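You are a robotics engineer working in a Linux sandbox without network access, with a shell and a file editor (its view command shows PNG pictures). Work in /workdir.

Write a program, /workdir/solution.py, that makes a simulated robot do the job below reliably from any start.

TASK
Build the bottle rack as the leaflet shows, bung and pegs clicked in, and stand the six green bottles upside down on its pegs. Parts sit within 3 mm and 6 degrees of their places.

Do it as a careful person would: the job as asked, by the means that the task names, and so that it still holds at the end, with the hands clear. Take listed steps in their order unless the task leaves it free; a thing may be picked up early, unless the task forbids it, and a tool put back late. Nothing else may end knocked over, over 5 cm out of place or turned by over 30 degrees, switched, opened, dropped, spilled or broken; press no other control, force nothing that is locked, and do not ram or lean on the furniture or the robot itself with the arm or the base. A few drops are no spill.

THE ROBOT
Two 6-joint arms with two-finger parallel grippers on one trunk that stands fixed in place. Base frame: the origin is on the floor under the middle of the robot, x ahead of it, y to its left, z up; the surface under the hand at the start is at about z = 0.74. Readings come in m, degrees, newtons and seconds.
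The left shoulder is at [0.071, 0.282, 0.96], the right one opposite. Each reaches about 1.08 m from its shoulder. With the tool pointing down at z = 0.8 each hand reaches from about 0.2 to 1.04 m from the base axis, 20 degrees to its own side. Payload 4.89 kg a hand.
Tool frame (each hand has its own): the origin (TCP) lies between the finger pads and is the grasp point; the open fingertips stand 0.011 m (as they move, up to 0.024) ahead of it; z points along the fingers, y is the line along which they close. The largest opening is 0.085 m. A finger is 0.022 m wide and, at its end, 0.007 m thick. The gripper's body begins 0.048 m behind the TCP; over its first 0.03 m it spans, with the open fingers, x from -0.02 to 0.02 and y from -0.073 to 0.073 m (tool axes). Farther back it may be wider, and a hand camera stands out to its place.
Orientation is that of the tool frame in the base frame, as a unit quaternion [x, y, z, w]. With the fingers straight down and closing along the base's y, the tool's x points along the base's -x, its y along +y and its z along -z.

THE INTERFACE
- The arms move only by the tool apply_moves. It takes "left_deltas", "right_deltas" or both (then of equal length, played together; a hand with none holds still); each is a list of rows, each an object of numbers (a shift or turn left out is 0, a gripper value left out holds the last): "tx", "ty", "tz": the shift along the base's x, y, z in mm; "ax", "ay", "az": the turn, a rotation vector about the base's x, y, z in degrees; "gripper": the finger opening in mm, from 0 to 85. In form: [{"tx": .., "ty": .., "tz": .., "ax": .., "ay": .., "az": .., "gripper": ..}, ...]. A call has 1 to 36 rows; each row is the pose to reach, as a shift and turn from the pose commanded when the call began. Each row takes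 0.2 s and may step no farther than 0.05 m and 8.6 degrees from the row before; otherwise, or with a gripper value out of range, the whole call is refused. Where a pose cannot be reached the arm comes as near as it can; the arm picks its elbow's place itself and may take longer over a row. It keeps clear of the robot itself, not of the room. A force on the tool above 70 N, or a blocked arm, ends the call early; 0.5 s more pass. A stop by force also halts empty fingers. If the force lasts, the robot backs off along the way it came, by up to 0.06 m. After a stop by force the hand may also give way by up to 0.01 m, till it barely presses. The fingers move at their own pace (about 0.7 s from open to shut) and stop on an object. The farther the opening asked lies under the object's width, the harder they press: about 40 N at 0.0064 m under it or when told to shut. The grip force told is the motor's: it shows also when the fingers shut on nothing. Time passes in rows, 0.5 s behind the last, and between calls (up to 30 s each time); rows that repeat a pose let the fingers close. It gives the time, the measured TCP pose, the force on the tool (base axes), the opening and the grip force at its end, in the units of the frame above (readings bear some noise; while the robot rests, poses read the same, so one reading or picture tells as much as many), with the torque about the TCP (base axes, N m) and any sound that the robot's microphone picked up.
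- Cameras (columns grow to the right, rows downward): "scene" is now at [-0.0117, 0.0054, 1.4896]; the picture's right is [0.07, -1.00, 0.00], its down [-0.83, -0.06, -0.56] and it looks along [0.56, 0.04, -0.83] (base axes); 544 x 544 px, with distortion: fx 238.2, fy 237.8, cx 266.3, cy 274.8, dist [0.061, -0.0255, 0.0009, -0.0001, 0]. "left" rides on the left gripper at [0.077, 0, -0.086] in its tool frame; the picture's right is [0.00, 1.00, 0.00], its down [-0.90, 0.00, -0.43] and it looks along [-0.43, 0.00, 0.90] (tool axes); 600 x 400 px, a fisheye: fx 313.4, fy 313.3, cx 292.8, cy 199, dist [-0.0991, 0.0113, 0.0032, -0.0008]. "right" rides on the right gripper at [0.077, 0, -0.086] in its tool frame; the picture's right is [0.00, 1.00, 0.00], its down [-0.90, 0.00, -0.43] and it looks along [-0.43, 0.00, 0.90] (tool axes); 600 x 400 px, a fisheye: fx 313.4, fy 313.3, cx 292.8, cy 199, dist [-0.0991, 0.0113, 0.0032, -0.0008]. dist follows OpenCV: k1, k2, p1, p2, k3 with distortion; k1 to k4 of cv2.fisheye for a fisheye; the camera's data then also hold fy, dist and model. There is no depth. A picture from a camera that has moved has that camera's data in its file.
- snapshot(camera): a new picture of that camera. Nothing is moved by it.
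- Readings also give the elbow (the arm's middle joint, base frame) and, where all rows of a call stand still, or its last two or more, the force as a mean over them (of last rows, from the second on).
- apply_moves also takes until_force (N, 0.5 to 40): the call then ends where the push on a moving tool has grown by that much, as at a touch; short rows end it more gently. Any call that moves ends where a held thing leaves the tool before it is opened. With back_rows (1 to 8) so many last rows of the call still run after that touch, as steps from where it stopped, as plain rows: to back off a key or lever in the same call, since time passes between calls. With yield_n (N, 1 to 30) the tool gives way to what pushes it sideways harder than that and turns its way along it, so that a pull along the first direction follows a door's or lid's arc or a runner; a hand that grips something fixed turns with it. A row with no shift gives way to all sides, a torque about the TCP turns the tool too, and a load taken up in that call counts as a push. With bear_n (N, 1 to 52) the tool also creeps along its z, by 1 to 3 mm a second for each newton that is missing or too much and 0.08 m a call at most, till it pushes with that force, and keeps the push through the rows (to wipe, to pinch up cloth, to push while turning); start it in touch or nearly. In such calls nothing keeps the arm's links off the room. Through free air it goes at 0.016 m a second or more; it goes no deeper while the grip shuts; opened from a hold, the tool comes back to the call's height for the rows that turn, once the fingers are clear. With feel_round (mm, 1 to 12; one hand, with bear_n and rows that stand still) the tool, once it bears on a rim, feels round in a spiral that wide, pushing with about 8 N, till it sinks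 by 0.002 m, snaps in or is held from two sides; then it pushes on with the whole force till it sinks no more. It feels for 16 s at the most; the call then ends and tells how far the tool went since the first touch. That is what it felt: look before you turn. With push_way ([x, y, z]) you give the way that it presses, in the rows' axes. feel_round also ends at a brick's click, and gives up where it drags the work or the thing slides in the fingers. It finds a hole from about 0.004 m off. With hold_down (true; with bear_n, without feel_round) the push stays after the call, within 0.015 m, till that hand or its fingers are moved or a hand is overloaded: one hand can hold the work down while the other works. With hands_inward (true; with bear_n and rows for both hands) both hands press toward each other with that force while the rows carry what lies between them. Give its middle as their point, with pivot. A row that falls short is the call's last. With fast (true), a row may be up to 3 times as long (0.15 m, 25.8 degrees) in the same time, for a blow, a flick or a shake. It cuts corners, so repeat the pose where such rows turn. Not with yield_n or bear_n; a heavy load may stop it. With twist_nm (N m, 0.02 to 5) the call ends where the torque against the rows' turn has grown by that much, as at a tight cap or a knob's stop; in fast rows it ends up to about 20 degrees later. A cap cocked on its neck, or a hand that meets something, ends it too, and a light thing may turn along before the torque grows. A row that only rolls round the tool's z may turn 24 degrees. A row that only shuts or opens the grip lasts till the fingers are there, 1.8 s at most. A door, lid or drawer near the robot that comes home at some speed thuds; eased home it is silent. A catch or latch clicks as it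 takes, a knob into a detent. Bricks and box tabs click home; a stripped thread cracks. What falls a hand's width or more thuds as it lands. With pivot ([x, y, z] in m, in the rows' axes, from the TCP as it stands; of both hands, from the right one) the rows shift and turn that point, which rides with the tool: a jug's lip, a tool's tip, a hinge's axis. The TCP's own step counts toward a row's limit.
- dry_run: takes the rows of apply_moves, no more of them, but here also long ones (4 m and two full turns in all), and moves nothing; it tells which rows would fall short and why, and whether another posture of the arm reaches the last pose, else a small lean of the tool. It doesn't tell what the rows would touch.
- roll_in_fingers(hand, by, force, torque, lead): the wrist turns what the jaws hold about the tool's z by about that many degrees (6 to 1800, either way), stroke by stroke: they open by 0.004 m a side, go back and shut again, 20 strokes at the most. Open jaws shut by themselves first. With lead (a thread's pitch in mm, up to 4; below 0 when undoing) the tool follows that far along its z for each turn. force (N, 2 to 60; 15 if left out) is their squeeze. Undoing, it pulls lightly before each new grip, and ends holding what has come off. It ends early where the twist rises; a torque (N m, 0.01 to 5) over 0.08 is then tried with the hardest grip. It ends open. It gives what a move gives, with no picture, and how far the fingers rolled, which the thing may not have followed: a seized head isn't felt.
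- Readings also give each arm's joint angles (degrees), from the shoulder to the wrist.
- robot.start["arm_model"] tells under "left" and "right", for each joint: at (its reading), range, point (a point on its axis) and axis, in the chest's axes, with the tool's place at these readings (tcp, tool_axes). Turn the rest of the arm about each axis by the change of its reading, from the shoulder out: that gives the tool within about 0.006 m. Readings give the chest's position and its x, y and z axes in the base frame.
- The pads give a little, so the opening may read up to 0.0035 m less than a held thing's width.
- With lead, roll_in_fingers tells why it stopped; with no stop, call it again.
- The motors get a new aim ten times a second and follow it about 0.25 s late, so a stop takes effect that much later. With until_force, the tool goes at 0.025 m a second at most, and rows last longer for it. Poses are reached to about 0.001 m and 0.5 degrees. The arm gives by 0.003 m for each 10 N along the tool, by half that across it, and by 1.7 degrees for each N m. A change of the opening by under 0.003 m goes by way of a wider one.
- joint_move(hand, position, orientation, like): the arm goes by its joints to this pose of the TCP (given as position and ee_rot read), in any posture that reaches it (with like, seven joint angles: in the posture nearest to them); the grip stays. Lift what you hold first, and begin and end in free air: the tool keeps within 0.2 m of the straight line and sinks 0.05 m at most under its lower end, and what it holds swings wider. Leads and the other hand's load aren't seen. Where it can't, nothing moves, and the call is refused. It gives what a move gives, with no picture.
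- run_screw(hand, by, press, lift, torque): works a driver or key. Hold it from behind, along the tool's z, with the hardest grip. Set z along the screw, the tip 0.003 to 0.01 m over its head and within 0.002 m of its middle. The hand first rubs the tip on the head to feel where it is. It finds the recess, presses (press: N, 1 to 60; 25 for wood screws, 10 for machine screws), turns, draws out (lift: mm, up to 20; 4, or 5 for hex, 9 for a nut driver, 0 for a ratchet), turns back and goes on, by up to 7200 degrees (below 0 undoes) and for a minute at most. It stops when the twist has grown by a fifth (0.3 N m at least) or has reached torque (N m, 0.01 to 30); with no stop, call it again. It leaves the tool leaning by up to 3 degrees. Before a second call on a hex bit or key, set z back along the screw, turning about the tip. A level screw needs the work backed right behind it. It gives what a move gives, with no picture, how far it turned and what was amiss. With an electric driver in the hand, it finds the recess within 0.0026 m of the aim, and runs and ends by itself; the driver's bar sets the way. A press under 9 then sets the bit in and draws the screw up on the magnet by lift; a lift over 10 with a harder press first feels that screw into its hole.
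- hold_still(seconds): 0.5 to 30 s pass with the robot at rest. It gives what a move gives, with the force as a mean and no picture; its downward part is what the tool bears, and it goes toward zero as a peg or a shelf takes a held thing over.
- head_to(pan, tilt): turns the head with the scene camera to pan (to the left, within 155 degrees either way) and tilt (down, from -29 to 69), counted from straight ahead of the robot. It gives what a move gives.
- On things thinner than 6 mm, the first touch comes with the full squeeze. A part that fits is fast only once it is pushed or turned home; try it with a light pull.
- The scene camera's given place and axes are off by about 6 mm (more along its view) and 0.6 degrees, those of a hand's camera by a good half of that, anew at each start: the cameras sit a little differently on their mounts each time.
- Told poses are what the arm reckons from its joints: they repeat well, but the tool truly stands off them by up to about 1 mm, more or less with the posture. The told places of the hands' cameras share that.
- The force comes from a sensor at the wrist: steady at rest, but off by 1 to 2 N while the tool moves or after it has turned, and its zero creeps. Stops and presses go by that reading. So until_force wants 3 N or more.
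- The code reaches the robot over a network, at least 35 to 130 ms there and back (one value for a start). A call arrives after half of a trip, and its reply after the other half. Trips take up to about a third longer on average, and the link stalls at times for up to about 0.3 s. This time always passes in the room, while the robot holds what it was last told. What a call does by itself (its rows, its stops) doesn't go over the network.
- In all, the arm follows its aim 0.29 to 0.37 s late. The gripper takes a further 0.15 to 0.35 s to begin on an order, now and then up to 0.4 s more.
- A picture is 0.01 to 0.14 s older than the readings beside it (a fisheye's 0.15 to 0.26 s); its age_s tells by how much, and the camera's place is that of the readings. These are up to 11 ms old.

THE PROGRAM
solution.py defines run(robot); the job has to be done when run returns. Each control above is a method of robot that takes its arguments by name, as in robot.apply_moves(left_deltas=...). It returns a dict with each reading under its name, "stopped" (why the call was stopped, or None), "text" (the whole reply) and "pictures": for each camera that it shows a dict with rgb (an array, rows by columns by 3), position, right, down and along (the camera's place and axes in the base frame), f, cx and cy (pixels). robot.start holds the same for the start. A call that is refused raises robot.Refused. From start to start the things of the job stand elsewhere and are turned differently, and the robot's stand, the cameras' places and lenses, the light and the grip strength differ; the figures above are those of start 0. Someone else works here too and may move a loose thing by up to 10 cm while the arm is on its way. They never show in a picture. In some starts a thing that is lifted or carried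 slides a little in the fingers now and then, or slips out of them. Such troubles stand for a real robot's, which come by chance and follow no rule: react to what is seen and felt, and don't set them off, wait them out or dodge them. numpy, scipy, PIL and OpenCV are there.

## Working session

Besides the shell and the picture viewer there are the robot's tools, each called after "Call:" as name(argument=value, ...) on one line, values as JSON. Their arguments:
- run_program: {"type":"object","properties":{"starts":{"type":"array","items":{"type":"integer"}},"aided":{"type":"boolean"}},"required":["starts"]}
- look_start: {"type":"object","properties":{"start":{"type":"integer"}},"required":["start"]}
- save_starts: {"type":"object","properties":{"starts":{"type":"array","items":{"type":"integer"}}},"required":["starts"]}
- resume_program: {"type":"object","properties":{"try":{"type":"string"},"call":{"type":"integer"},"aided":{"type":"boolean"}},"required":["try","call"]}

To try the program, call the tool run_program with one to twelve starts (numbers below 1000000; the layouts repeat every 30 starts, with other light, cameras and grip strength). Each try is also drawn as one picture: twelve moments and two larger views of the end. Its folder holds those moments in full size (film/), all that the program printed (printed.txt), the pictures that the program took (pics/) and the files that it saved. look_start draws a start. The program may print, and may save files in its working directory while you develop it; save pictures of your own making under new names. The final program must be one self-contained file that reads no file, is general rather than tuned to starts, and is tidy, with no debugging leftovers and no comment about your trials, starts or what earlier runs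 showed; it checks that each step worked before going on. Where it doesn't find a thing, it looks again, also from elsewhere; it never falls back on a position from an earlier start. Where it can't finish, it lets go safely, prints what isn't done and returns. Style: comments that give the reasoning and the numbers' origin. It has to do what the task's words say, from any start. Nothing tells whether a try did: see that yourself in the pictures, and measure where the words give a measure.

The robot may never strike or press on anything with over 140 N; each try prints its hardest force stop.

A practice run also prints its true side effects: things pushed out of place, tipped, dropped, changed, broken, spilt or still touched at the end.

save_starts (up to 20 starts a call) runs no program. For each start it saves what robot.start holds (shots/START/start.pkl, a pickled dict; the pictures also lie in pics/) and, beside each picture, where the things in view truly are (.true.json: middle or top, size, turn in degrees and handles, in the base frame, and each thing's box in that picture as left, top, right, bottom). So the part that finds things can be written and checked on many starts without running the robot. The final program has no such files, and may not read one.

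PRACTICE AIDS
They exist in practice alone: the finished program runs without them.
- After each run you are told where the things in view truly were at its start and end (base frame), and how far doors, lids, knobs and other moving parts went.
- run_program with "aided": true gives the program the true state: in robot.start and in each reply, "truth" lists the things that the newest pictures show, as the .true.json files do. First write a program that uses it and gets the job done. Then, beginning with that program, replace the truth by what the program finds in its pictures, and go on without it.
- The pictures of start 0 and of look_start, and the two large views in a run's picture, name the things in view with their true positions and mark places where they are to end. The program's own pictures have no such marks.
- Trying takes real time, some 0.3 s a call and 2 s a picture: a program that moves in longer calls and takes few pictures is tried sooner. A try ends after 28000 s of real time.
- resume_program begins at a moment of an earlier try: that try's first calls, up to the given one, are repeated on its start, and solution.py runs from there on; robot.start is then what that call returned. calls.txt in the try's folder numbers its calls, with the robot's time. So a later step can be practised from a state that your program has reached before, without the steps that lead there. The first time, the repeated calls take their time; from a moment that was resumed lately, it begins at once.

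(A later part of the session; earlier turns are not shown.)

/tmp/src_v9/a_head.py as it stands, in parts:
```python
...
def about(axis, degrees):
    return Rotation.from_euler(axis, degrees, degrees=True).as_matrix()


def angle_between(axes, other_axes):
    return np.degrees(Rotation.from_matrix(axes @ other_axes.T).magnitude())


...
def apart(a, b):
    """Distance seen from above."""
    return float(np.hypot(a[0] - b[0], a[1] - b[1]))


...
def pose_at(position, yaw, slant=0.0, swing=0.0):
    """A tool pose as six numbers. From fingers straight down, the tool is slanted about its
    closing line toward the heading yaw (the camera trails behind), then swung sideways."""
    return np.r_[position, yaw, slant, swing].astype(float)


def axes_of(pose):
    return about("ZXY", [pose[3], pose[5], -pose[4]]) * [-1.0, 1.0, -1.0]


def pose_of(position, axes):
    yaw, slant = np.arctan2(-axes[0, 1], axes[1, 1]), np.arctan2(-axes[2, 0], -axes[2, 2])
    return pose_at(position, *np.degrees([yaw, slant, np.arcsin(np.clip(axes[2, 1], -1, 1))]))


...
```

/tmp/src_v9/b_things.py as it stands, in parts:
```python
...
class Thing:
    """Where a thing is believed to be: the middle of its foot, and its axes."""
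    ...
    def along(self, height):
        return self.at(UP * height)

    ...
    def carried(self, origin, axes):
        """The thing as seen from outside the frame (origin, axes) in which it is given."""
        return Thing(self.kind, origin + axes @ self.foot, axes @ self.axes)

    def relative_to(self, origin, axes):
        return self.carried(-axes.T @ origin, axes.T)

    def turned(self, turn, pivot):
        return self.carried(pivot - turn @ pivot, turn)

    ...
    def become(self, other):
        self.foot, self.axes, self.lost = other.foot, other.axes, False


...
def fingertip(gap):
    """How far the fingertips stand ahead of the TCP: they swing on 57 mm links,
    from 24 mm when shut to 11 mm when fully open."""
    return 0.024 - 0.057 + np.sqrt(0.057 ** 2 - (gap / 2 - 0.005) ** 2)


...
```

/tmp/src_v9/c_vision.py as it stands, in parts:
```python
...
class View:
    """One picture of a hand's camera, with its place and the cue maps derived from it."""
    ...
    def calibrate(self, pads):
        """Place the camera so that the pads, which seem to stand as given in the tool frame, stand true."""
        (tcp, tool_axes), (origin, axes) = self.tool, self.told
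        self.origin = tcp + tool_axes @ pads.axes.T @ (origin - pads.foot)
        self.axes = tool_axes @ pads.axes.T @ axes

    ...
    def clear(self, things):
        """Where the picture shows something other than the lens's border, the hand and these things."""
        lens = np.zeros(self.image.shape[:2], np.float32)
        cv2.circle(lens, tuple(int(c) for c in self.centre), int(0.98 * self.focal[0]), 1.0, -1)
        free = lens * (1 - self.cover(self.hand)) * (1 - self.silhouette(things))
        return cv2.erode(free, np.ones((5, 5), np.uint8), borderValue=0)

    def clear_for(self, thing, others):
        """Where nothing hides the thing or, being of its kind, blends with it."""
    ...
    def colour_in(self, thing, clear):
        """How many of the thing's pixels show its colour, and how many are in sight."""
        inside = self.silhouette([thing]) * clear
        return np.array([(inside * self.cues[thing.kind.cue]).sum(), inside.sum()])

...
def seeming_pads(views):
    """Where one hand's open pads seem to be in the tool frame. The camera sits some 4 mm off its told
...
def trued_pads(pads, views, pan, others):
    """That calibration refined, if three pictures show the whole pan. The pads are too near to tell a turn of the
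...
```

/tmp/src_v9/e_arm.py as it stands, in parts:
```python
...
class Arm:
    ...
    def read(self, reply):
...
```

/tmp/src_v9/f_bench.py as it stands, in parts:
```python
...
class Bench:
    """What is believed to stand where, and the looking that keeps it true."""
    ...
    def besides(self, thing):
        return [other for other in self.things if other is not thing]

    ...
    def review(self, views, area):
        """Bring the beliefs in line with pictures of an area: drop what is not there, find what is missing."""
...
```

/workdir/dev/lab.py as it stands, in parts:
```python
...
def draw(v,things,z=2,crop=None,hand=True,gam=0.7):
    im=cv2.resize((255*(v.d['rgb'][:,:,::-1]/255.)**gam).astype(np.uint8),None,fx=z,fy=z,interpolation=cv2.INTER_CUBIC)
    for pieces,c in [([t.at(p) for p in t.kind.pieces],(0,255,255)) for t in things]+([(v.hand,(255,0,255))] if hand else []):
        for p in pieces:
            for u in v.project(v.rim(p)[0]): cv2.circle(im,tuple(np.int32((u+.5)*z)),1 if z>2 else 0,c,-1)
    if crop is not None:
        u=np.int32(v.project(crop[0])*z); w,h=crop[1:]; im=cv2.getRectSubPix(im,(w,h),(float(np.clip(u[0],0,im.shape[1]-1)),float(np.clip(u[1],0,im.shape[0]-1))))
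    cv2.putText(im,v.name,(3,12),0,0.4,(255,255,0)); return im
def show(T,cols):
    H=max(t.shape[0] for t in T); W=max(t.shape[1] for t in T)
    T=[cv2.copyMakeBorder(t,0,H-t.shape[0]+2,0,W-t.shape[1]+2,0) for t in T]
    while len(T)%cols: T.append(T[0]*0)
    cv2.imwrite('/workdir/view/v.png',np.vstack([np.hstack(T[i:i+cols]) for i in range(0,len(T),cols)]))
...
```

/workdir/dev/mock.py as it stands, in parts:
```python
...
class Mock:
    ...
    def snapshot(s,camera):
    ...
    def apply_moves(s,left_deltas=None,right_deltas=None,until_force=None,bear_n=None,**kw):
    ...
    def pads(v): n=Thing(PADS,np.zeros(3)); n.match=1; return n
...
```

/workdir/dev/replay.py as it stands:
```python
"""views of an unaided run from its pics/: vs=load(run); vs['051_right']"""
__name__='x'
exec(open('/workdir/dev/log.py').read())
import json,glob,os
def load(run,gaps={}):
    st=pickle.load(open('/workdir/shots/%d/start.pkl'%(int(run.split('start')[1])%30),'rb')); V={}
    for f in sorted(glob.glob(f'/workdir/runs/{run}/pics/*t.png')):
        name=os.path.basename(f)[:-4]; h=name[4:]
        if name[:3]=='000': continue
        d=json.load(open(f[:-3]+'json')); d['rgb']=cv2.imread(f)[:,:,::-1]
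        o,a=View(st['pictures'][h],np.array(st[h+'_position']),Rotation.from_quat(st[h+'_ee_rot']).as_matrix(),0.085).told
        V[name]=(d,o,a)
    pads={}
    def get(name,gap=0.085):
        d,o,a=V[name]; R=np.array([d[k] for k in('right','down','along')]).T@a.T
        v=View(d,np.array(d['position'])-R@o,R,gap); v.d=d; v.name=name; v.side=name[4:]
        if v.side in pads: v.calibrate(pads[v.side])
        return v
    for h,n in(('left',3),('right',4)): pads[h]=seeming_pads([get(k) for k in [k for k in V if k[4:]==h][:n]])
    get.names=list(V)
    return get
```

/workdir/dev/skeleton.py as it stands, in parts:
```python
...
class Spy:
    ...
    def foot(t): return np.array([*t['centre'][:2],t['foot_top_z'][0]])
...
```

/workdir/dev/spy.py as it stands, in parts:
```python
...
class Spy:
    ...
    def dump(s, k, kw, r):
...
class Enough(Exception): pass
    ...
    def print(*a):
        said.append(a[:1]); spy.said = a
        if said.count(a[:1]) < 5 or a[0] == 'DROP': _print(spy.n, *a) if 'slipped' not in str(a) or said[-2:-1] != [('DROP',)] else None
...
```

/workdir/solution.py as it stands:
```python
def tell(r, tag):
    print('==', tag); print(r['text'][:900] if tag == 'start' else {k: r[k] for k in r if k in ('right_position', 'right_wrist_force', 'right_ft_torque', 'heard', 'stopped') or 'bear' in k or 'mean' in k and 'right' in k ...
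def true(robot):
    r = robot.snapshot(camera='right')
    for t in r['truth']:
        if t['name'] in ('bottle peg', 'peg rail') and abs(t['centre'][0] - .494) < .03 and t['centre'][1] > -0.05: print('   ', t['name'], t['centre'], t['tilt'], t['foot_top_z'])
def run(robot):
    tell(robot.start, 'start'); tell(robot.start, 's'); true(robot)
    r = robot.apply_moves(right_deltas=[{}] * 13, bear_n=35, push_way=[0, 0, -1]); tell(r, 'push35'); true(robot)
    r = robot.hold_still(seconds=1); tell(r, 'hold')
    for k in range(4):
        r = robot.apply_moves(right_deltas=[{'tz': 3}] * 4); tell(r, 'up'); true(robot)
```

Call:
resume_program(try="043_start189", call=128, aided=true)

```text
start 189: the program ran to its end; ended at 277 s after 12 calls; force stops 0; side effects: drier peg5 is still touched; picture: runs/044_start189/film.png
truly, at the start (base frame, m): drip pan middle [0.444, 0.072, 0.749], turned -83.0 degrees; peg rail middle [0.535, -0.148, 0.755], turned 0.0 degrees; peg rail middle [0.535, -0.224, 0.755], turned 0.0 degrees; stubby beer bottle middle [0.383, 0.465, 0.819], turned 62.0 degrees; stubby beer bottle middle [0.422, 0.325, 0.819], turned -81.0 degrees; stubby beer bottle middle [0.635, 0.36, 0.819], turned -70.0 degrees; stubby beer bottle middle [0.527, 0.35, 0.819], turned 124.0 degrees; stubby beer bottle middle [0.604, 0.492, 0.819], turned 29.0 degrees; stubby beer bottle middle [0.623, 0.165, 0.815], turned 33.0 degrees; drain bung middle [0.697, -0.086, 0.752], turned -106.0 degrees; bottle peg middle [0.499, -0.455, 0.78], turned -85.0 degrees; bottle peg middle [0.636, -0.405, 0.78], turned 24.0 degrees; bottle peg middle [0.437, -0.305, 0.784], turned 111.0 degrees; bottle peg middle [0.351, -0.125, 0.78], turned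 -1.0 degrees; bottle peg middle [0.551, -0.404, 0.78], turned -95.0 degrees; bottle peg middle [0.678, -0.333, 0.784], turned -109.0 degrees
truly, at the end (base frame, m): drip pan middle [0.444, 0.073, 0.749], turned -83.0 degrees; peg rail middle [0.495, 0.079, 0.756], turned 97.0 degrees; peg rail middle [0.392, 0.067, 0.755], turned 97.0 degrees; stubby beer bottle middle [0.383, 0.465, 0.819], turned 62.0 degrees; stubby beer bottle middle [0.422, 0.325, 0.819], turned -81.0 degrees; stubby beer bottle middle [0.635, 0.36, 0.819], turned -70.0 degrees; stubby beer bottle middle [0.527, 0.35, 0.819], turned 124.0 degrees; stubby beer bottle middle [0.604, 0.492, 0.819], turned 29.0 degrees; stubby beer bottle middle [0.623, 0.165, 0.815], turned 33.0 degrees; drain bung middle [0.45, 0.027, 0.757], turned -89.0 degrees; bottle peg middle [0.499, -0.455, 0.78], turned -85.0 degrees; bottle peg middle [0.636, -0.405, 0.78], turned 24.0 degrees; bottle peg middle [0.484, 0.17, 0.798], turned 149.0 degrees; bottle peg middle [0.506, -0.012, 0.798], turned -4.0 degrees; bottle peg middle [0.484, 0.073, 0.8], turned -80.0 degrees; bottle peg middle [0.594, -0.15, 0.784], turned -109.0 degrees
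], 'right_mean force': [-0.83, -1.39, 17.62], 'right_ft_torque': [0.04, 0.06, 0.03]}
    peg rail [0.496, 0.079, 0.755] 0 [0.744, 0.767]
    bottle peg [0.484, 0.17, 0.798] 0 [0.758, 0.838]
    bottle peg [0.507, -0.013, 0.798] 0 [0.758, 0.838]
    bottle peg [0.493, 0.079, 0.807] 5 [0.766, 0.849]
== push35
{'stopped': None, 'right_position': [0.496, 0.0791, 0.8016], 'right_wrist_force': [1.3, -3.8, 29.1], 'right_mean force': [-3.28, -2.91, 25.13], 'right_ft_torque': [-0.29, 0.31, 0.03]}
    peg rail [0.496, 0.079, 0.755] 0 [0.744, 0.767]
    bottle peg [0.485, 0.17, 0.798] 0 [0.758, 0.838]
    bottle peg [0.508, -0.012, 0.798] 0 [0.758, 0.838]
    bottle peg [0.484, 0.074, 0.8] 20 [0.756, 0.844]
== hold
{'stopped': None, 'right_position': [0.496, 0.0792, 0.8015], 'right_wrist_force': [0.8, -1.5, 29.3], 'right_mean force': [1.23, -2.22, 29.19], 'right_ft_torque': [-0.16, 0.26, 0.01]}
== up
{'stopped': None, 'right_position': [0.496, 0.0793, 0.8015], 'right_wrist_force': [1.7, -0.1, 23.0], 'right_mean force': [1.86, -0.17, 23.06], 'right_ft_torque': [-0.15, 0.24, 0.02]}
    peg rail [0.496, 0.079, 0.755] 0 [0.744, 0.767]
    bottle peg [0.485, 0.171, 0.798] 0 [0.758, 0.838]
    bottle peg [0.507, -0.012, 0.798] 0 [0.758, 0.838]
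    bottle peg [0.484, 0.074, 0.8] 20 [0.756, 0.844]
== up
{'stopped': None, 'right_position': [0.4959, 0.0792, 0.8015], 'right_wrist_force': [2.8, 0.7, 17.0], 'right_mean force': [2.84, 0.87, 16.85], 'right_ft_torque': [-0.1, 0.25, 0.02]}
    peg rail [0.496, 0.079, 0.755] 0 [0.744, 0.767]
    bottle peg [0.484, 0.171, 0.798] 0 [0.758, 0.838]
    bottle peg [0.507, -0.012, 0.798] 0 [0.758, 0.838]
    bottle peg [0.484, 0.074, 0.8] 19 [0.756, 0.844]
== up
{'stopped': None, 'right_position': [0.4956, 0.0791, 0.8016], 'right_wrist_force': [3.0, 1.7, 10.9], 'right_mean force': [3.15, 1.73, 10.9], 'right_ft_torque': [-0.07, 0.16, 0.01]}
    peg rail [0.496, 0.079, 0.755] 0 [0.744, 0.767]
    bottle peg [0.484, 0.171, 0.798] 0 [0.758, 0.838]
    bottle peg [0.507, -0.012, 0.798] 0 [0.758, 0.838]
    bottle peg [0.484, 0.074, 0.8] 19 [0.756, 0.844]
== up
{'stopped': None, 'right_position': [0.4952, 0.0789, 0.8019], 'right_wrist_force': [1.9, 1.5, 5.2], 'right_mean force': [1.76, 1.94, 5.11], 'right_ft_torque': [0.03, 0.19, 0.03]}
    peg rail [0.495, 0.079, 0.756] 0 [0.744, 0.767]
    bottle peg [0.484, 0.17, 0.798] 0 [0.758, 0.838]
    bottle peg [0.506, -0.012, 0.798] 0 [0.758, 0.838]
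    bottle peg [0.484, 0.073, 0.8] 19 [0.756, 0.844]
```

```bash
cd /workdir && head -c 2500 runs/044_start189/printed.txt; cat > dev/exp.py <<'EOF'
def tell(r, tag):
    print('==', tag, [r.get(k) for k in ('right_position', 'right_finger_gap', 'right_grip_force', 'right_wrist_force', 'right_ft_torque', 'heard', 'stopped')])
def true(robot):
    r = robot.snapshot(camera='right')
    for t in r['truth']:
        if t['name'] in ('bottle peg', 'peg rail') and abs(t['centre'][0] - .494) < .03 and abs(t['centre'][1] - .079) < 0.05: print('   ', t['name'], t['centre'], t['tilt'], t['foot_top_z'])
def run(robot):
    tell(robot.start, 's'); true(robot)
    for f in (4, 8, 12, 16, 20, 22):
        r = robot.apply_moves(right_deltas=[{}] * 7, bear_n=f, push_way=[0, 0, -1]); tell(r, 'push%d' % f); true(robot)
EOF
cp dev/exp.py solution.py
```

```text
== start
time_s: 265.6
left_position: [0.4197, 0.4995, 1.1105]
left_ee_rot: [0.0, 1.0, 0.001, 0.0]
left_wrist_force: [0.3, -0.9, -0.1]
left_mean force: [0.07, -0.67, -0.45]
left_ft_torque: [0.12, 0.04, -0.01]
left_finger_gap: 0.0851
left_grip_force: 0.1
left_joint angles: [-33.7, -20.4, 0.0, 111.3, 90.9, 90.1, -33.7]
left_elbow: [-0.059, 0.332, 1.3581]
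right_position: [0.4947, 0.0791, 0.8271]
right_ee_rot: [-0.233, 0.956, 0.037, 0.174]
right_wrist_force: [-0.2, -0.8, 22.6]
right_mean force: [-0.83, -1.39, 17.62]
right_ft_torque: [0.04, 0.06, 0.03]
right_finger_gap: 0.0148
right_grip_force: 24.0
right_joint angles: [38.9, 31.9, 0.0, 108.3, 160.2, 94.5, 10.7]
right_elbow: [0.23, -0.2731, 1.3208]
right joints allow a turn about the tool's z of: [160.0, -180.0]
chest position: [-0.0004, 0.0, 0.9598]
chest axes: [[1.0, 0.0, 0.0004], [0.0, 1.0, 0.0001], [-0.0004, -0.0001, 1.0]]
head pan, tilt: [6.6, 48
== s
{'stopped': None, 'right_position': [0.4947, 0.0791, 0.8271], 'right_wrist_force': [-0.2, -0.8, 22.6], 'right_mean force': [-0.83, -1.39, 17.62], 'right_ft_torque': [0.04, 0.06, 0.03]}
    peg rail [0.496, 0.079, 0.755] 0 [0.744, 0.767]
    bottle peg [0.484, 0.17, 0.798] 0 [0.758, 0.838]
    bottle peg [0.507, -0.013, 0.798] 0 [0.758, 0.838]
    bottle peg [0.493, 0.079, 0.807] 5 [0.766, 0.849]
== push35
{'stopped': None, 'right_position': [0.496, 0.0791, 0.8016], 'right_wrist_force': [1.3, -3.8, 29.1], 'right_mean force': [-3.28, -2.91, 25.13], 'right_ft_torque': [-0.29, 0.31, 0.03]}
    peg rail [0.496, 0.079, 0.755] 0 [0.744, 0.767]
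    bottle peg [0.485, 0.17, 0.798] 0 [0.758, 0.838]
    bottle peg [0.508, -0.012, 0.798] 0 [0.758, 0.838]
    bottle peg [0.484, 0.074, 0.8] 20 [0.756, 0.844]
== hold
{'stopped': None, 'right_position': [0.496, 0.0792, 0.8015], 'right_wrist_force': [0.8, -1.5, 29.3], 'right_mean force': [1.23, -2.22, 29.19], 'right_ft_torque': [-0.16, 0.26, 0.01]}
== up
{'stopped': None, 'right_position': [0.496, 0.0793, 0.8015], 'right_wrist_force': [1.7, -0.1, 23.0], 'right_mean force': [1.86, -0.17, 23.06], 'right_ft_torque': [-0.15, 0.24, 0.02]}
    peg rail [0.496, 0.079, 0.755] 0 [0.744, 0.767]
    bottle peg [0.485, 0.171, 0.798] 0 [0.758, 0.838]
    bottle peg [0.507, -0.012, 0.798] 0 [0.758, 0.838]
    bottle peg [0.484, 0.074, 0.8] 20 [0.756, 0.844]
== up
{'stopped': None, 'right_position': [0.4959, 0.0792, 0.8015], 'right_wrist_force': [2.8, 0.7, 17.0], 'right_mean force': [2.84, 0.87, 16.85], 'right_ft_torque': [-0.1, 0.25, 0.02]
```

Call:
resume_program(try="043_start189", call=127, aided=true)

```text
start 189: the program ran to its end; ended at 276 s after 13 calls; force stops 0; side effects: drier peg5 is still touched; picture: runs/045_start189/film.png
truly, at the start (base frame, m): drip pan middle [0.444, 0.072, 0.749], turned -83.0 degrees; peg rail middle [0.535, -0.148, 0.755], turned 0.0 degrees; peg rail middle [0.535, -0.224, 0.755], turned 0.0 degrees; stubby beer bottle middle [0.383, 0.465, 0.819], turned 62.0 degrees; stubby beer bottle middle [0.422, 0.325, 0.819], turned -81.0 degrees; stubby beer bottle middle [0.635, 0.36, 0.819], turned -70.0 degrees; stubby beer bottle middle [0.527, 0.35, 0.819], turned 124.0 degrees; stubby beer bottle middle [0.604, 0.492, 0.819], turned 29.0 degrees; stubby beer bottle middle [0.623, 0.165, 0.815], turned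 33.0 degrees; drain bung middle [0.697, -0.086, 0.752], turned -106.0 degrees; bottle peg middle [0.499, -0.455, 0.78], turned -85.0 degrees; bottle peg middle [0.636, -0.405, 0.78], turned 24.0 degrees; bottle peg middle [0.437, -0.305, 0.784], turned 111.0 degrees; bottle peg middle [0.351, -0.125, 0.78], turned -1.0 degrees; bottle peg middle [0.551, -0.404, 0.78], turned -95.0 degrees; bottle peg middle [0.678, -0.333, 0.784], turned -109.0 degrees
truly, at the end (base frame, m): drip pan middle [0.444, 0.073, 0.749], turned -83.0 degrees; peg rail middle [0.495, 0.079, 0.755], turned 97.0 degrees; peg rail middle [0.392, 0.067, 0.755], turned 97.0 degrees; stubby beer bottle middle [0.383, 0.465, 0.819], turned 62.0 degrees; stubby beer bottle middle [0.422, 0.325, 0.819], turned -81.0 degrees; stubby beer bottle middle [0.635, 0.36, 0.819], turned -70.0 degrees; stubby beer bottle middle [0.527, 0.35, 0.819], turned 124.0 degrees; stubby beer bottle middle [0.604, 0.492, 0.819], turned 29.0 degrees; stubby beer bottle middle [0.623, 0.165, 0.815], turned 33.0 degrees; drain bung middle [0.45, 0.027, 0.757], turned -89.0 degrees; bottle peg middle [0.499, -0.455, 0.78], turned -85.0 degrees; bottle peg middle [0.636, -0.405, 0.78], turned 24.0 degrees; bottle peg middle [0.484, 0.17, 0.798], turned 149.0 degrees; bottle peg middle [0.507, -0.013, 0.798], turned -4.0 degrees; bottle peg middle [0.493, 0.079, 0.807], turned -78.0 degrees; bottle peg middle [0.594, -0.15, 0.784], turned -109.0 degrees
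== s [[0.4941, 0.0783, 0.8368], 0.0148, 24.0, [-0.2, -0.4, 0.1], [0.05, 0.0, 0.02], None, None]
    peg rail [0.495, 0.078, 0.755] 0 [0.744, 0.767]
    bottle peg [0.492, 0.078, 0.817] 5 [0.775, 0.858]
== push4 [[0.4943, 0.0784, 0.8275], 0.0148, 24.2, [0.2, -0.3, 2.9], [0.03, 0.05, 0.02], None, None]
    peg rail [0.495, 0.078, 0.755] 0 [0.744, 0.767]
    bottle peg [0.492, 0.078, 0.808] 5 [0.766, 0.849]
== push8 [[0.4945, 0.0787, 0.8273], 0.0148, 24.3, [0.2, -0.9, 7.5], [0.08, 0.03, 0.05], None, None]
    peg rail [0.495, 0.079, 0.755] 0 [0.744, 0.767]
    bottle peg [0.493, 0.078, 0.807] 5 [0.766, 0.849]
== push12 [[0.4945, 0.0788, 0.8272], 0.0148, 24.1, [-0.6, 1.4, 13.6], [-0.05, 0.08, -0.02], None, None]
    peg rail [0.495, 0.079, 0.755] 0 [0.744, 0.767]
    bottle peg [0.493, 0.078, 0.807] 5 [0.766, 0.849]
== push16 [[0.4946, 0.0793, 0.8271], 0.0148, 23.8, [0.6, 0.2, 15.5], [-0.12, -0.07, -0.04], None, None]
    peg rail [0.495, 0.079, 0.755] 0 [0.744, 0.767]
    bottle peg [0.493, 0.079, 0.807] 5 [0.766, 0.849]
== push20 [[0.4945, 0.0792, 0.827], 0.0148, 24.0, [0.5, 0.5, 21.6], [-0.04, 0.03, 0.0], None, None]
    peg rail [0.495, 0.079, 0.755] 0 [0.744, 0.767]
    bottle peg [0.493, 0.079, 0.807] 5 [0.766, 0.849]
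== push22 [[0.4946, 0.0792, 0.8269], 0.0148, 23.7, [0.9, 0.7, 21.9], [-0.04, 0.04, 0.0], None, None]
    peg rail [0.495, 0.079, 0.755] 0 [0.744, 0.767]
    bottle peg [0.493, 0.079, 0.807] 4 [0.766, 0.849]
```

```bash
cd /workdir && cp /tmp/solution_v9.py solution.py; cat dev/held_unaided.py; cat dev/held.py; for r in runs/04[0-3]_*; do awk -v r=$r '{d=$2-p; p=$2; k=($4=="apply_moves"&&d>3.15&&d<3.55); if(k&&pk&&ppd<2.2&&ppd>1&&ppa) print r,$1,d; ppd=pd; ppa=pa; pd=d; pa=($4=="apply_moves"); pk=k}' $r/calls.txt; done | head -40
```

```text
"""bottle in the right hand, on pictures of unaided runs: measure against the prior from the hand-over"""
import sys; PAT=sys.argv[1]
exec(open('/workdir/dev/replay.py').read())
R=[];N=[]
for run in sorted(os.path.basename(r) for r in glob.glob('/workdir/runs/'+PAT)):
    g=load(run); held=None
    for name in [n for n in g.names if n.endswith('right')]:
        d=json.load(open(f'/workdir/runs/{run}/pics/{name}.json'))
        if abs(d['right'][2])>0.9:
            v=g(name); tcp=v.tool[0]; s=fit(Thing(BOTTLE,tcp+(0,0.068,0),axes_along(np.array([0,1.,0]))),[v],(2,5,1,1,0,4),blur=8,pivot=tcp+(0.004,0.22,0))
            P=pose_at(s.along(0.012),0,30,90); held=s.relative_to(P[:3],axes_of(P)); held.foot[1]=0
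        elif held is not None:
            v=g(name,0.055); a=Arm.__new__(Arm); a.position,a.axes=v.tool; a.pose=pose_of(*v.tool); th=held.carried(*v.tool); m=th.along(0.15); a.load=Load(th,held,0.055); a.measure_load(v,[])
            R.append(about('z',a.pose[3]).T@(th.along(0.15)-m)*1000); N.append((run,name)); held=None
R=np.array(R); print(len(R)); print(np.percentile(R,[0,3,16,50,84,97,100],axis=0).round(1)); print([(N[i],R[i].round(1)) for i in np.argsort(-abs(R-np.median(R,0)).max(1))[:5]])
"""held.py kind [slide swing]: measure_load against the truth; the prior may be falsified"""
import sys; ARG=sys.argv[1:]
exec(open('/workdir/dev/replay.py').read())
kind=NAMED[ARG[0]]; slide,swing=(float(x) for x in (ARG[1:3] or (0,0))); R=[]; N=[]
for d in pickle.load(open('/tmp/held.pkl','rb')):
    if d['B'][d['i']][0]!=ARG[0] or not d['first']: continue
    pic=dict(d['pic']); pic['rgb']=cv2.imdecode(pic['png'],1); v=View(pic,*d['tool']); v.calibrate(Thing(PADS,*d['pads']))
    B=[Thing(NAMED[k],f,a) for k,f,a in d['B']]; th=B.pop(d['i']); a=Arm.__new__(Arm); a.position,a.axes,a.gap=d['tool']; a.pose=pose_of(*v.tool); F=about('z',a.pose[3])
    before=F.T@(th.middle-d['truth']['centre'])*1000
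    th.become(Thing(kind,th.foot+UP*slide/1000,th.axes).turned(F@about('y',swing)@F.T,a.position))
    h=th.relative_to(*v.tool); a.load=Load(*((th,h,a.gap,h)[:len(Load._fields)])); a.measure_load(v,B)
    after=F.T@(th.middle-d['truth']['centre'])*1000
    # true end: on the line from the grip point through the true centre
    c=np.array(d['truth']['centre']); way=unit(c-a.position); end=c+way*0.075
    R.append(np.r_[before,after,(F.T@(th.along(0.15)-end))[:2]*1000 if kind is BOTTLE else (th.tilt,d['truth']['tilt'])]); N.append((d['run'],d['n']))
R=np.array(R); print(len(R),'cols: before xyz, after xyz, mouth xy'); print(np.percentile(R,[0,3,16,50,84,97,100],axis=0).round(1))
print([(N[i],R[i,3:].round(1)) for i in np.argsort(-abs(R[:,6]))[:4]])
runs/041_start163 79 3.2
runs/041_start163 128 3.3
runs/042_start170 143 3.3
runs/042_start177 163 3.3
runs/043_start189 129 3.3
```

```bash
cd /workdir && cat > dev/pegheld_collect.py <<'EOF'
"""collect pictures with a peg in the right hand from unaided runs -> /tmp/pegheld.pkl"""
exec(open('/workdir/dev/replay.py').read())
out=[]
for run in sorted(os.path.basename(r) for r in glob.glob('/workdir/runs/04[0-3]_*')+glob.glob('/workdir/runs/035_*')):
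    g=load(run); pads=seeming_pads([g(n) for n in g.names[3:7]]); slant=None; k=0
    for name in [n for n in g.names[7:] if n.endswith('right')]:
        d=json.load(open(f'/workdir/runs/{run}/pics/{name}.json'))
        if d['position'][2]>0.99: continue
        v=g(name,0.0148); p=pose_of(*v.tool)
        s=min((15,25,35),key=lambda s:abs(s-p[4])) if slant is None else slant
        h=0.034+fingertip(0.015)*np.cos(np.radians(s))+0.011*np.sin(np.radians(s))
        held=Thing(PEG,-UP*h).relative_to(np.zeros(3),axes_of(pose_at((0,0,0),0,s))); th=held.carried(*v.tool)
        c,n=v.colour_in(th,v.clear([]))
        if c>0.7*n: out.append(dict(run=run,name=name,d={a:b for a,b in v.d.items() if a!='rgb'},tool=v.tool,pads=(pads.foot,pads.axes),held=(held.foot,held.axes),k=k)); k+=1
        else: slant=min((15,25,35),key=lambda s:abs(s-p[4])); k=0
pickle.dump(out,open('/tmp/pegheld.pkl','wb')); print(len(out))
EOF
cat > dev/pegheld.py <<'EOF'
import sys; ARG=sys.argv[1:]
exec(open('/workdir/dev/replay.py').read())
np.set_printoptions(precision=1)
D=pickle.load(open('/tmp/pegheld.pkl','rb'))
def vw(e):
    d=dict(e['d']); d['rgb']=cv2.imread('/workdir/runs/%s/pics/%s.png'%(e['run'],e['name']))[:,:,::-1]
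    v=View(d,*e['tool'],0.0148); v.calibrate(Thing(PADS,*e['pads'])); v.d=d; v.name=e['run'][-3:]+' '+e['name']; return v
def rel(t,th,F): return (th.foot[2]-t.foot[2])*1000, np.degrees(np.arcsin((t.axes[:,2]-th.axes[:,2])@F[:,0])), ((t.foot-th.foot)@F[:,0])*1000
if ARG and ARG[0]=='one':
  T=[]
  for e in D:
    if e['run'].endswith(ARG[1]) and e['name'][:3] in ARG[2:]:
        v=vw(e); th=Thing(PEG,*e['held']).carried(*v.tool); F=about('z',pose_of(*v.tool)[3]); print(e['name']); fs=[]
        for sl in (0,6,12):
            for sw in (0,-5,5):
                f=fit(Thing(PEG,th.foot-UP*sl/1000,th.axes).turned(F@about('y',sw)@F.T,v.tool[0]),[v],(0.7,0.3,3,0.3,1,0),[],blur=6,pivot=v.tool[0],frame=F); fs.append(f)
                print('  guess',sl,sw,'-> slide %.1f swing %.1f dx %.1f'%rel(f,th,F),'match %.3f'%f.match)
        T+=[draw(v,[f],3.5,(th.along(0.05),420,760),hand=False) for f in (fs[0],max(fs,key=lambda f:f.match))]
  show(T,4)
EOF
OMP_NUM_THREADS=1 python dev/pegheld_collect.py && python dev/pegheld.py one 189 134 154
```

```text
628
134_right
  guess 0 0 -> slide -1.0 swing -0.2 dx 0.0 match 0.819
  guess 0 -5 -> slide -0.3 swing -2.4 dx 1.4 match 0.793
  guess 0 5 -> slide -2.2 swing 2.6 dx -2.0 match 0.710
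  guess 6 0 -> slide -0.8 swing -0.2 dx 0.2 match 0.824
  guess 6 -5 -> slide 4.4 swing -5.4 dx 5.9 match 0.679
  guess 6 5 -> slide -1.7 swing 2.1 dx -1.5 match 0.755
  guess 12 0 -> slide -0.3 swing -0.4 dx 0.6 match 0.795
  guess 12 -5 -> slide 5.6 swing -5.7 dx 7.1 match 0.714
  guess 12 5 -> slide 11.3 swing 4.7 dx -5.8 match 0.234
154_right
  guess 0 0 -> slide -0.4 swing -0.5 dx 0.5 match 0.819
  guess 0 -5 -> slide 0.3 swing -2.7 dx 1.9 match 0.798
  guess 0 5 -> slide -3.0 swing 3.3 dx -2.9 match 0.632
  guess 6 0 -> slide -0.1 swing -0.6 dx 0.8 match 0.834
  guess 6 -5 -> slide 3.9 swing -5.0 dx 5.5 match 0.693
  guess 6 5 -> slide -1.5 swing 2.1 dx -1.4 match 0.714
  guess 12 0 -> slide 0.1 swing -0.7 dx 1.1 match 0.827
  guess 12 -5 -> slide 5.8 swing -5.8 dx 7.2 match 0.712
  guess 12 5 -> slide 11.0 swing 4.7 dx -5.8 match 0.204
```

```bash
cd /workdir && cat > /tmp/r189.py <<'EOF'
import sys; sys.argv=['x']
exec(open('/workdir/dev/pegheld.py').read())
g=load('043_start189'); sv=[g(n) for n in g.names[:7]]
b=Bench(()); b.review(sv,REACH); b.surveys=1; pan=b.pan.thing
pads=seeming_pads(sv[3:]); print(pads.foot*1000,pads.match)
R=[t for t in b.things if t.kind is RAIL]
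for r,s in zip(R,RAIL_SEATS): r.become(Thing(RAIL,s).carried(pan.foot,pan.axes))
for grp in (('052','055','057'),('077','080','082')):
    vs=[g(n+'_right') for n in grp]; [v.calibrate(pads) for v in vs]; p=trued_pads(pads,vs,pan,b.besides(pan)); print(angle_between(p.axes,pads.axes)); pads=p
for t in b.things: print(t.kind.name,t.foot*1000,t.tilt)
peg=min((t for t in b.things if t.kind is PEG),key=lambda t:apart(t.foot,(0.551,-0.404)))
e=[e for e in D if e['run']=='043_start189' and e['name'][:3]=='154'][0]
v=vw(e); v.calibrate(pads); F=about('z',pose_of(*v.tool)[3])
for dx,dz in ((0,0),(1,0),(-1,0),(2,0),(0,-2),(0,2)):
  th=Thing(PEG,*e['held']).carried(*v.tool); th.foot+=F@(dx/1000,0,dz/1000); print(dx,dz,end=': ')
  for sl in (0,6,12):
    for sw in (0,-5):
        f=fit(Thing(PEG,th.foot-UP*sl/1000,th.axes).turned(F@about('y',sw)@F.T,v.tool[0]),[v],(0.7,0.3,3,0.3,1,0),b.besides(peg),blur=6,pivot=v.tool[0],frame=F)
        print('%.1f/%.1f'%rel(f,th,F)[:2],'%.2f |'%f.match,end=' ')
  print()
th=Thing(PEG,*e['held']).carried(*v.tool)
fs=[fit(Thing(PEG,th.foot-UP*sl/1000,th.axes).turned(F@about('y',sw)@F.T,v.tool[0]),[v],(0.7,0.3,3,0.3,1,0),b.besides(peg),blur=6,pivot=v.tool[0],frame=F) for sl,sw in((0,0),(12,-5))]
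T=[draw(v,[f],3.5,(th.along(0.05),420,760),hand=True) for f in fs]
w=copy.copy(v); w.d={'rgb':np.uint8(np.dstack([v.cues['red'],v.clear_for(th,b.besides(peg))*0.5,v.cues['red']*0])*255)}; T.append(draw(w,[],3.5,(th.along(0.05),420,760),hand=False)); show(T,3)
EOF
OMP_NUM_THREADS=1 python /tmp/r189.py
```

```text
[-0.3 -1.5  3.4] 0.9808855624156457
0.5555225386602457
0.0020914274296734685
bottle [634.2 358.8 743. ] 0.0
bottle [622.1 163.1 739. ] 0.0
bottle [382.  463.7 743. ] 0.0
bottle [420.9 322.4 743. ] 0.0
bottle [526.3 348.2 743. ] 0.0
bottle [603.6 490.9 743. ] 0.0
peg [ 634.3 -408.1  739.7] 0.0
peg [ 549.1 -407.5  739.7] 0.0
peg [ 350.3 -128.7  739.7] 0.0
peg [ 677.7 -337.5  743.7] 0.0
peg [ 496.9 -458.9  739.7] 0.0
peg [ 435.2 -308.7  743.7] 0.0
pan [442.7  69.2 740. ] 0.0
leaflet [764.9  60.1 741.1] 7.23580929111233
rail [494.3  75.6 744. ] 0.0
rail [391.1  62.8 744. ] 0.0
bung [696.8 -88.8 740. ] 0.0
0 0: -0.4/-0.6 0.81 | 0.3/-2.8 0.80 | -0.2/-0.6 0.84 | 4.0/-5.1 0.68 | 0.1/-0.7 0.82 | 6.0/-5.9 0.65 | 
1 0: -0.0/-0.2 0.83 | 0.7/-2.4 0.79 | 0.2/-0.3 0.84 | 4.7/-4.9 0.67 | 0.6/-0.4 0.79 | 6.8/-5.7 0.61 | 
-1 0: -0.7/-1.0 0.82 | -0.2/-3.1 0.81 | -0.5/-1.0 0.83 | 2.7/-4.8 0.68 | -0.2/-1.1 0.84 | 5.4/-6.2 0.67 | 
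2 0: 0.4/0.2 0.84 | 1.2/-2.1 0.77 | 0.6/0.1 0.84 | 5.8/-5.0 0.67 | 1.1/-0.1 0.79 | 7.5/-5.5 0.60 | 
0 -2: -2.3/-0.6 0.82 | -1.6/-2.8 0.79 | -2.1/-0.7 0.84 | 2.6/-5.4 0.66 | 0.3/-1.7 0.58 | 4.9/-6.1 0.60 | 
0 2: 1.5/-0.6 0.81 | 2.1/-2.8 0.82 | 1.7/-0.6 0.83 | 4.8/-4.4 0.68 | 2.0/-0.7 0.83 | 7.3/-5.6 0.66 | 
```

View /workdir/view/v.png

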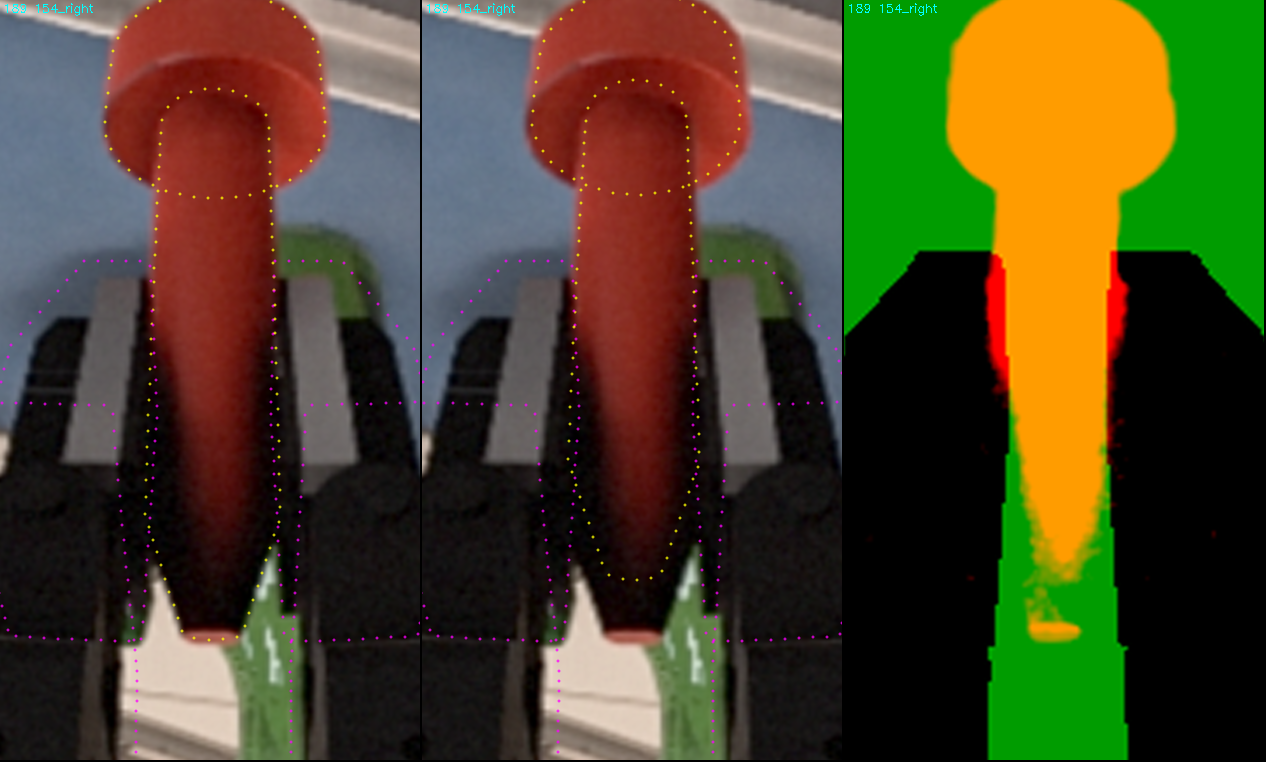

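```bash
cd /workdir && cat >> dev/pegheld.py <<'EOF'
if ARG and ARG[0]=='all':
  R=[]
  for i,e in list(enumerate(D))[int(ARG[1])::2]:
    v=vw(e); th=Thing(PEG,*e['held']).carried(*v.tool); F=about('z',pose_of(*v.tool)[3])
    fs=[fit(Thing(PEG,th.foot-UP*sl/1000,th.axes).turned(F@about('y',sw)@F.T,v.tool[0]),[v],(0.7,0.3,3,0.3,1,0),[],blur=6,pivot=v.tool[0],frame=F) for sl in (0,6,12) for sw in (0,-5,5)]
    R.append((i,np.array([rel(f,th,F)+(f.match,) for f in fs])))
  pickle.dump(R,open('/tmp/pegfits%s.pkl'%ARG[1],'wb'))
EOF
(OMP_NUM_THREADS=1 python dev/pegheld.py all 0 & OMP_NUM_THREADS=1 python dev/pegheld.py all 1; wait); cat > /tmp/an.py <<'EOF'
import sys; sys.argv=['x']
exec(open('/workdir/dev/pegheld.py').read())
R=dict(sum((pickle.load(open('/tmp/pegfits%d.pkl'%k,'rb')) for k in (0,1)),[]))
print(np.percentile([R[i][0] for i in R],[0,1,5,50,95,99,100],axis=0).round(2).tolist())
for i in sorted(R):
    r=R[i]; far=[k for k in range(1,9) if abs(r[k,0]-r[0,0])>2.5 or abs(r[k,2]-r[0,2])>2]
    k=max(far,key=lambda k:r[k,3])
    if r[k,3]>r[0,3]-0.02 or abs(r[0,0])>3: print(D[i]['run'][-3:],D[i]['name'][:3],'k',D[i]['k'],'slant %.0f'%pose_of(*D[i]['tool'])[4],'first %.1f %.1f %.1f m%.2f'%tuple(r[0]),' alt',k,'%.1f %.1f %.1f m%.2f'%tuple(r[k]))
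EOF
python /tmp/an.py
```

```text
[[-10.65, -1.85, -2.2, 0.25], [-8.67, -1.11, -1.75, 0.6], [-1.41, -0.74, -1.07, 0.64], [-0.15, -0.06, -0.11, 0.75], [1.18, 0.61, 0.87, 0.83], [3.79, 1.06, 1.48, 0.88], [6.42, 1.4, 3.09, 0.92]]
130 092 k 0 slant 25 first 0.4 0.5 -0.9 m0.78  alt 5 -1.0 3.2 -2.9 m0.77
130 098 k 1 slant 26 first 0.7 0.4 -0.7 m0.75  alt 5 -0.8 3.1 -2.9 m0.78
130 105 k 2 slant 25 first 0.9 0.2 -0.6 m0.78  alt 5 -0.9 3.2 -3.1 m0.77
132 121 k 0 slant 25 first -0.5 0.0 -0.1 m0.76  alt 1 0.9 -2.8 2.1 m0.75
137 169 k 1 slant 24 first -0.2 -0.2 0.1 m0.73  alt 1 1.1 -3.0 2.2 m0.73
137 184 k 0 slant 25 first 3.6 -0.8 0.8 m0.74  alt 7 10.2 -5.6 7.0 m0.53
138 197 k 0 slant 25 first 3.3 0.3 -0.6 m0.71  alt 1 4.8 -2.4 1.5 m0.68
139 153 k 1 slant 25 first -0.3 0.0 -0.2 m0.75  alt 1 1.2 -2.8 2.0 m0.74
139 158 k 2 slant 25 first -0.4 -0.2 0.2 m0.72  alt 1 1.2 -3.1 2.4 m0.73
139 187 k 0 slant 25 first -0.6 -0.1 0.0 m0.69  alt 1 0.7 -2.8 2.0 m0.68
141 093 k 0 slant 25 first 3.9 0.3 -0.7 m0.76  alt 1 5.2 -2.3 1.4 m0.78
141 100 k 1 slant 25 first 3.9 0.6 -1.1 m0.76  alt 1 5.3 -2.0 1.0 m0.72
141 107 k 2 slant 25 first 4.4 0.8 -1.4 m0.76  alt 8 2.9 3.3 -3.6 m0.74
141 122 k 0 slant 25 first 0.2 0.2 -0.5 m0.75  alt 1 1.6 -2.5 1.6 m0.74
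142 140 k 1 slant 23 first -0.7 0.1 -0.4 m0.77  alt 1 0.9 -2.6 1.7 m0.76
142 210 k 0 slant 25 first -0.5 -0.6 0.8 m0.67  alt 4 0.7 -3.0 2.8 m0.67
144 209 k 1 slant 21 first -8.6 -0.7 0.9 m0.64  alt 1 -3.6 -5.8 6.2 m0.58
144 215 k 2 slant 15 first -8.9 -1.9 3.1 m0.50  alt 4 -1.7 -6.6 8.5 m0.52
144 221 k 3 slant 18 first -9.4 -1.5 2.5 m0.49  alt 4 -1.4 -7.0 9.0 m0.48
146 101 k 0 slant 26 first 0.6 0.4 -0.7 m0.69  alt 7 6.8 -5.0 6.0 m0.68
146 193 k 1 slant 24 first -3.4 0.3 -0.6 m0.62  alt 2 -4.7 3.2 -2.8 m0.61
148 149 k 1 slant 25 first 0.2 0.2 -0.5 m0.71  alt 5 -1.2 2.9 -2.6 m0.70
149 101 k 1 slant 24 first -0.1 0.3 -0.7 m0.80  alt 1 3.9 -4.2 3.6 m0.80
149 156 k 0 slant 25 first -0.4 0.0 -0.3 m0.81  alt 7 6.0 -5.5 6.7 m0.79
149 175 k 1 slant 24 first -4.0 0.2 -0.6 m0.77  alt 2 -5.2 3.3 -2.9 m0.67
149 180 k 2 slant 24 first -8.7 0.0 -0.4 m0.64  alt 2 -9.9 3.8 -3.3 m0.52
150 155 k 2 slant 24 first -0.3 0.4 -0.7 m0.65  alt 1 1.9 -2.7 1.9 m0.64
151 128 k 0 slant 25 first -0.6 0.4 -0.8 m0.65  alt 2 -1.7 3.4 -2.9 m0.65
151 148 k 0 slant 25 first 6.4 0.5 -1.0 m0.70  alt 7 13.9 -5.0 6.1 m0.61
151 153 k 1 slant 25 first 6.1 0.8 -1.4 m0.80  alt 4 7.7 -1.7 0.7 m0.77
153 113 k 0 slant 25 first -0.9 -0.5 0.6 m0.69  alt 4 0.5 -2.9 2.6 m0.67
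153 221 k 0 slant 25 first -0.2 0.1 -0.3 m0.63  alt 1 1.1 -2.6 1.8 m0.65
155 118 k 2 slant 25 first -2.1 -0.0 -0.2 m0.77  alt 1 -0.8 -2.7 1.9 m0.75
155 192 k 1 slant 24 first 0.2 -0.1 -0.0 m0.72  alt 1 1.7 -2.9 2.1 m0.70
155 199 k 2 slant 24 first -0.0 -0.2 -0.0 m0.71  alt 1 1.6 -3.0 2.3 m0.70
155 227 k 0 slant 25 first 0.8 -0.5 0.6 m0.64  alt 4 2.1 -3.0 2.8 m0.63
156 172 k 0 slant 26 first 0.4 0.2 -0.4 m0.77  alt 1 1.8 -2.5 1.6 m0.75
157 135 k 0 slant 25 first -0.7 -0.5 0.7 m0.69  alt 4 0.6 -2.9 2.8 m0.67
157 163 k 2 slant 24 first 0.2 -0.4 0.3 m0.65  alt 4 1.8 -3.0 2.8 m0.64
159 096 k 1 slant 25 first -10.7 0.3 -0.6 m0.71  alt 1 -6.0 -5.0 4.9 m0.58
159 102 k 2 slant 24 first -10.0 0.5 -1.1 m0.58  alt 1 -5.8 -4.5 4.1 m0.57
160 204 k 1 slant 25 first 0.6 -0.2 0.1 m0.66  alt 4 2.3 -2.9 2.6 m0.65
161 132 k 0 slant 26 first 0.5 1.0 -1.7 m0.75  alt 2 -0.7 3.8 -3.7 m0.74
165 178 k 2 slant 25 first 1.5 0.5 -0.8 m0.67  alt 2 -0.5 3.6 -3.4 m0.66
166 136 k 0 slant 25 first 1.6 0.2 -0.5 m0.81  alt 1 3.0 -2.6 1.8 m0.81
166 142 k 1 slant 25 first 2.1 -0.1 -0.1 m0.75  alt 4 3.6 -2.6 2.1 m0.75
166 156 k 0 slant 25 first 2.7 -0.2 0.0 m0.80  alt 1 4.1 -2.9 2.2 m0.82
166 185 k 0 slant 25 first 5.5 -0.1 -0.1 m0.67  alt 1 6.9 -2.8 2.1 m0.65
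166 192 k 1 slant 24 first 5.7 -0.1 -0.3 m0.81  alt 1 7.0 -2.9 2.0 m0.82
167 223 k 0 slant 25 first -0.1 -0.4 0.5 m0.64  alt 4 1.2 -3.0 2.8 m0.63
169 107 k 1 slant 24 first 0.7 0.2 -0.6 m0.81  alt 5 -0.8 3.0 -2.7 m0.81
170 175 k 1 slant 24 first -0.6 0.2 -0.5 m0.75  alt 2 -2.1 3.1 -2.6 m0.75
173 175 k 0 slant 25 first 0.6 0.7 -1.2 m0.73  alt 7 8.2 -5.3 6.4 m0.72
173 249 k 0 slant 25 first 1.0 -0.5 0.6 m0.69  alt 1 2.4 -3.2 2.7 m0.68
174 216 k 1 slant 24 first 1.5 0.4 -0.7 m0.74  alt 5 -0.0 3.1 -3.0 m0.74
174 221 k 2 slant 24 first 0.4 0.9 -1.6 m0.66  alt 1 2.2 -2.1 1.0 m0.67
174 235 k 0 slant 24 first 0.4 0.3 -0.7 m0.79  alt 1 2.0 -2.4 1.5 m0.78
174 249 k 0 slant 25 first 0.4 0.0 -0.1 m0.75  alt 1 2.0 -2.8 2.1 m0.74
177 148 k 1 slant 24 first 0.2 -0.1 -0.2 m0.83  alt 1 1.5 -2.8 1.8 m0.83
177 183 k 1 slant 24 first 1.1 -0.5 0.5 m0.74  alt 4 2.2 -3.0 2.5 m0.75
177 205 k 0 slant 25 first 0.5 -0.8 1.0 m0.77  alt 4 2.3 -3.6 3.6 m0.76
177 211 k 1 slant 23 first 0.7 -1.4 1.8 m0.67  alt 4 1.5 -3.9 3.9 m0.81
177 224 k 0 slant 25 first 0.4 -0.7 0.8 m0.76  alt 4 1.9 -3.3 3.1 m0.74
178 149 k 1 slant 25 first 0.3 0.2 -0.5 m0.68  alt 1 2.6 -3.2 2.4 m0.67
179 105 k 2 slant 24 first -0.4 1.2 -1.8 m0.67  alt 2 -2.0 4.0 -4.0 m0.68
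179 142 k 1 slant 24 first -6.2 0.9 -1.3 m0.70  alt 2 -7.8 3.9 -3.7 m0.73
179 175 k 1 slant 24 first -7.1 -0.3 0.2 m0.66  alt 1 -3.6 -4.5 4.4 m0.56
179 181 k 2 slant 24 first -9.8 -0.4 0.5 m0.63  alt 1 -7.5 -3.9 3.6 m0.51
180 096 k 1 slant 24 first 0.1 -0.2 0.3 m0.69  alt 7 7.5 -6.1 7.8 m0.70
180 147 k 1 slant 25 first 1.2 -0.1 0.1 m0.71  alt 7 8.3 -5.9 7.5 m0.72
180 154 k 2 slant 24 first 0.3 0.2 -0.4 m0.63  alt 4 5.9 -4.9 5.5 m0.62
183 138 k 0 slant 25 first -0.4 0.2 -0.5 m0.76  alt 1 0.9 -2.4 1.5 m0.76
185 107 k 0 slant 25 first 0.8 0.1 -0.2 m0.77  alt 1 2.2 -2.6 1.8 m0.75
185 224 k 0 slant 25 first 0.5 -0.8 1.0 m0.85  alt 4 3.1 -4.2 4.4 m0.85
186 204 k 0 slant 25 first -0.5 -0.1 -0.0 m0.80  alt 7 5.3 -5.2 6.4 m0.79
187 159 k 0 slant 25 first 0.4 -0.9 1.2 m0.71  alt 4 2.0 -3.5 3.6 m0.70
187 206 k 1 slant 24 first 0.5 -0.7 1.0 m0.66  alt 1 1.7 -3.5 3.0 m0.65
189 106 k 2 slant 25 first -3.4 -0.1 -0.1 m0.77  alt 2 -4.3 2.8 -2.2 m0.67
189 161 k 1 slant 19 first -9.6 0.3 -0.4 m0.25  alt 1 -10.0 -5.3 5.8 m0.39
```

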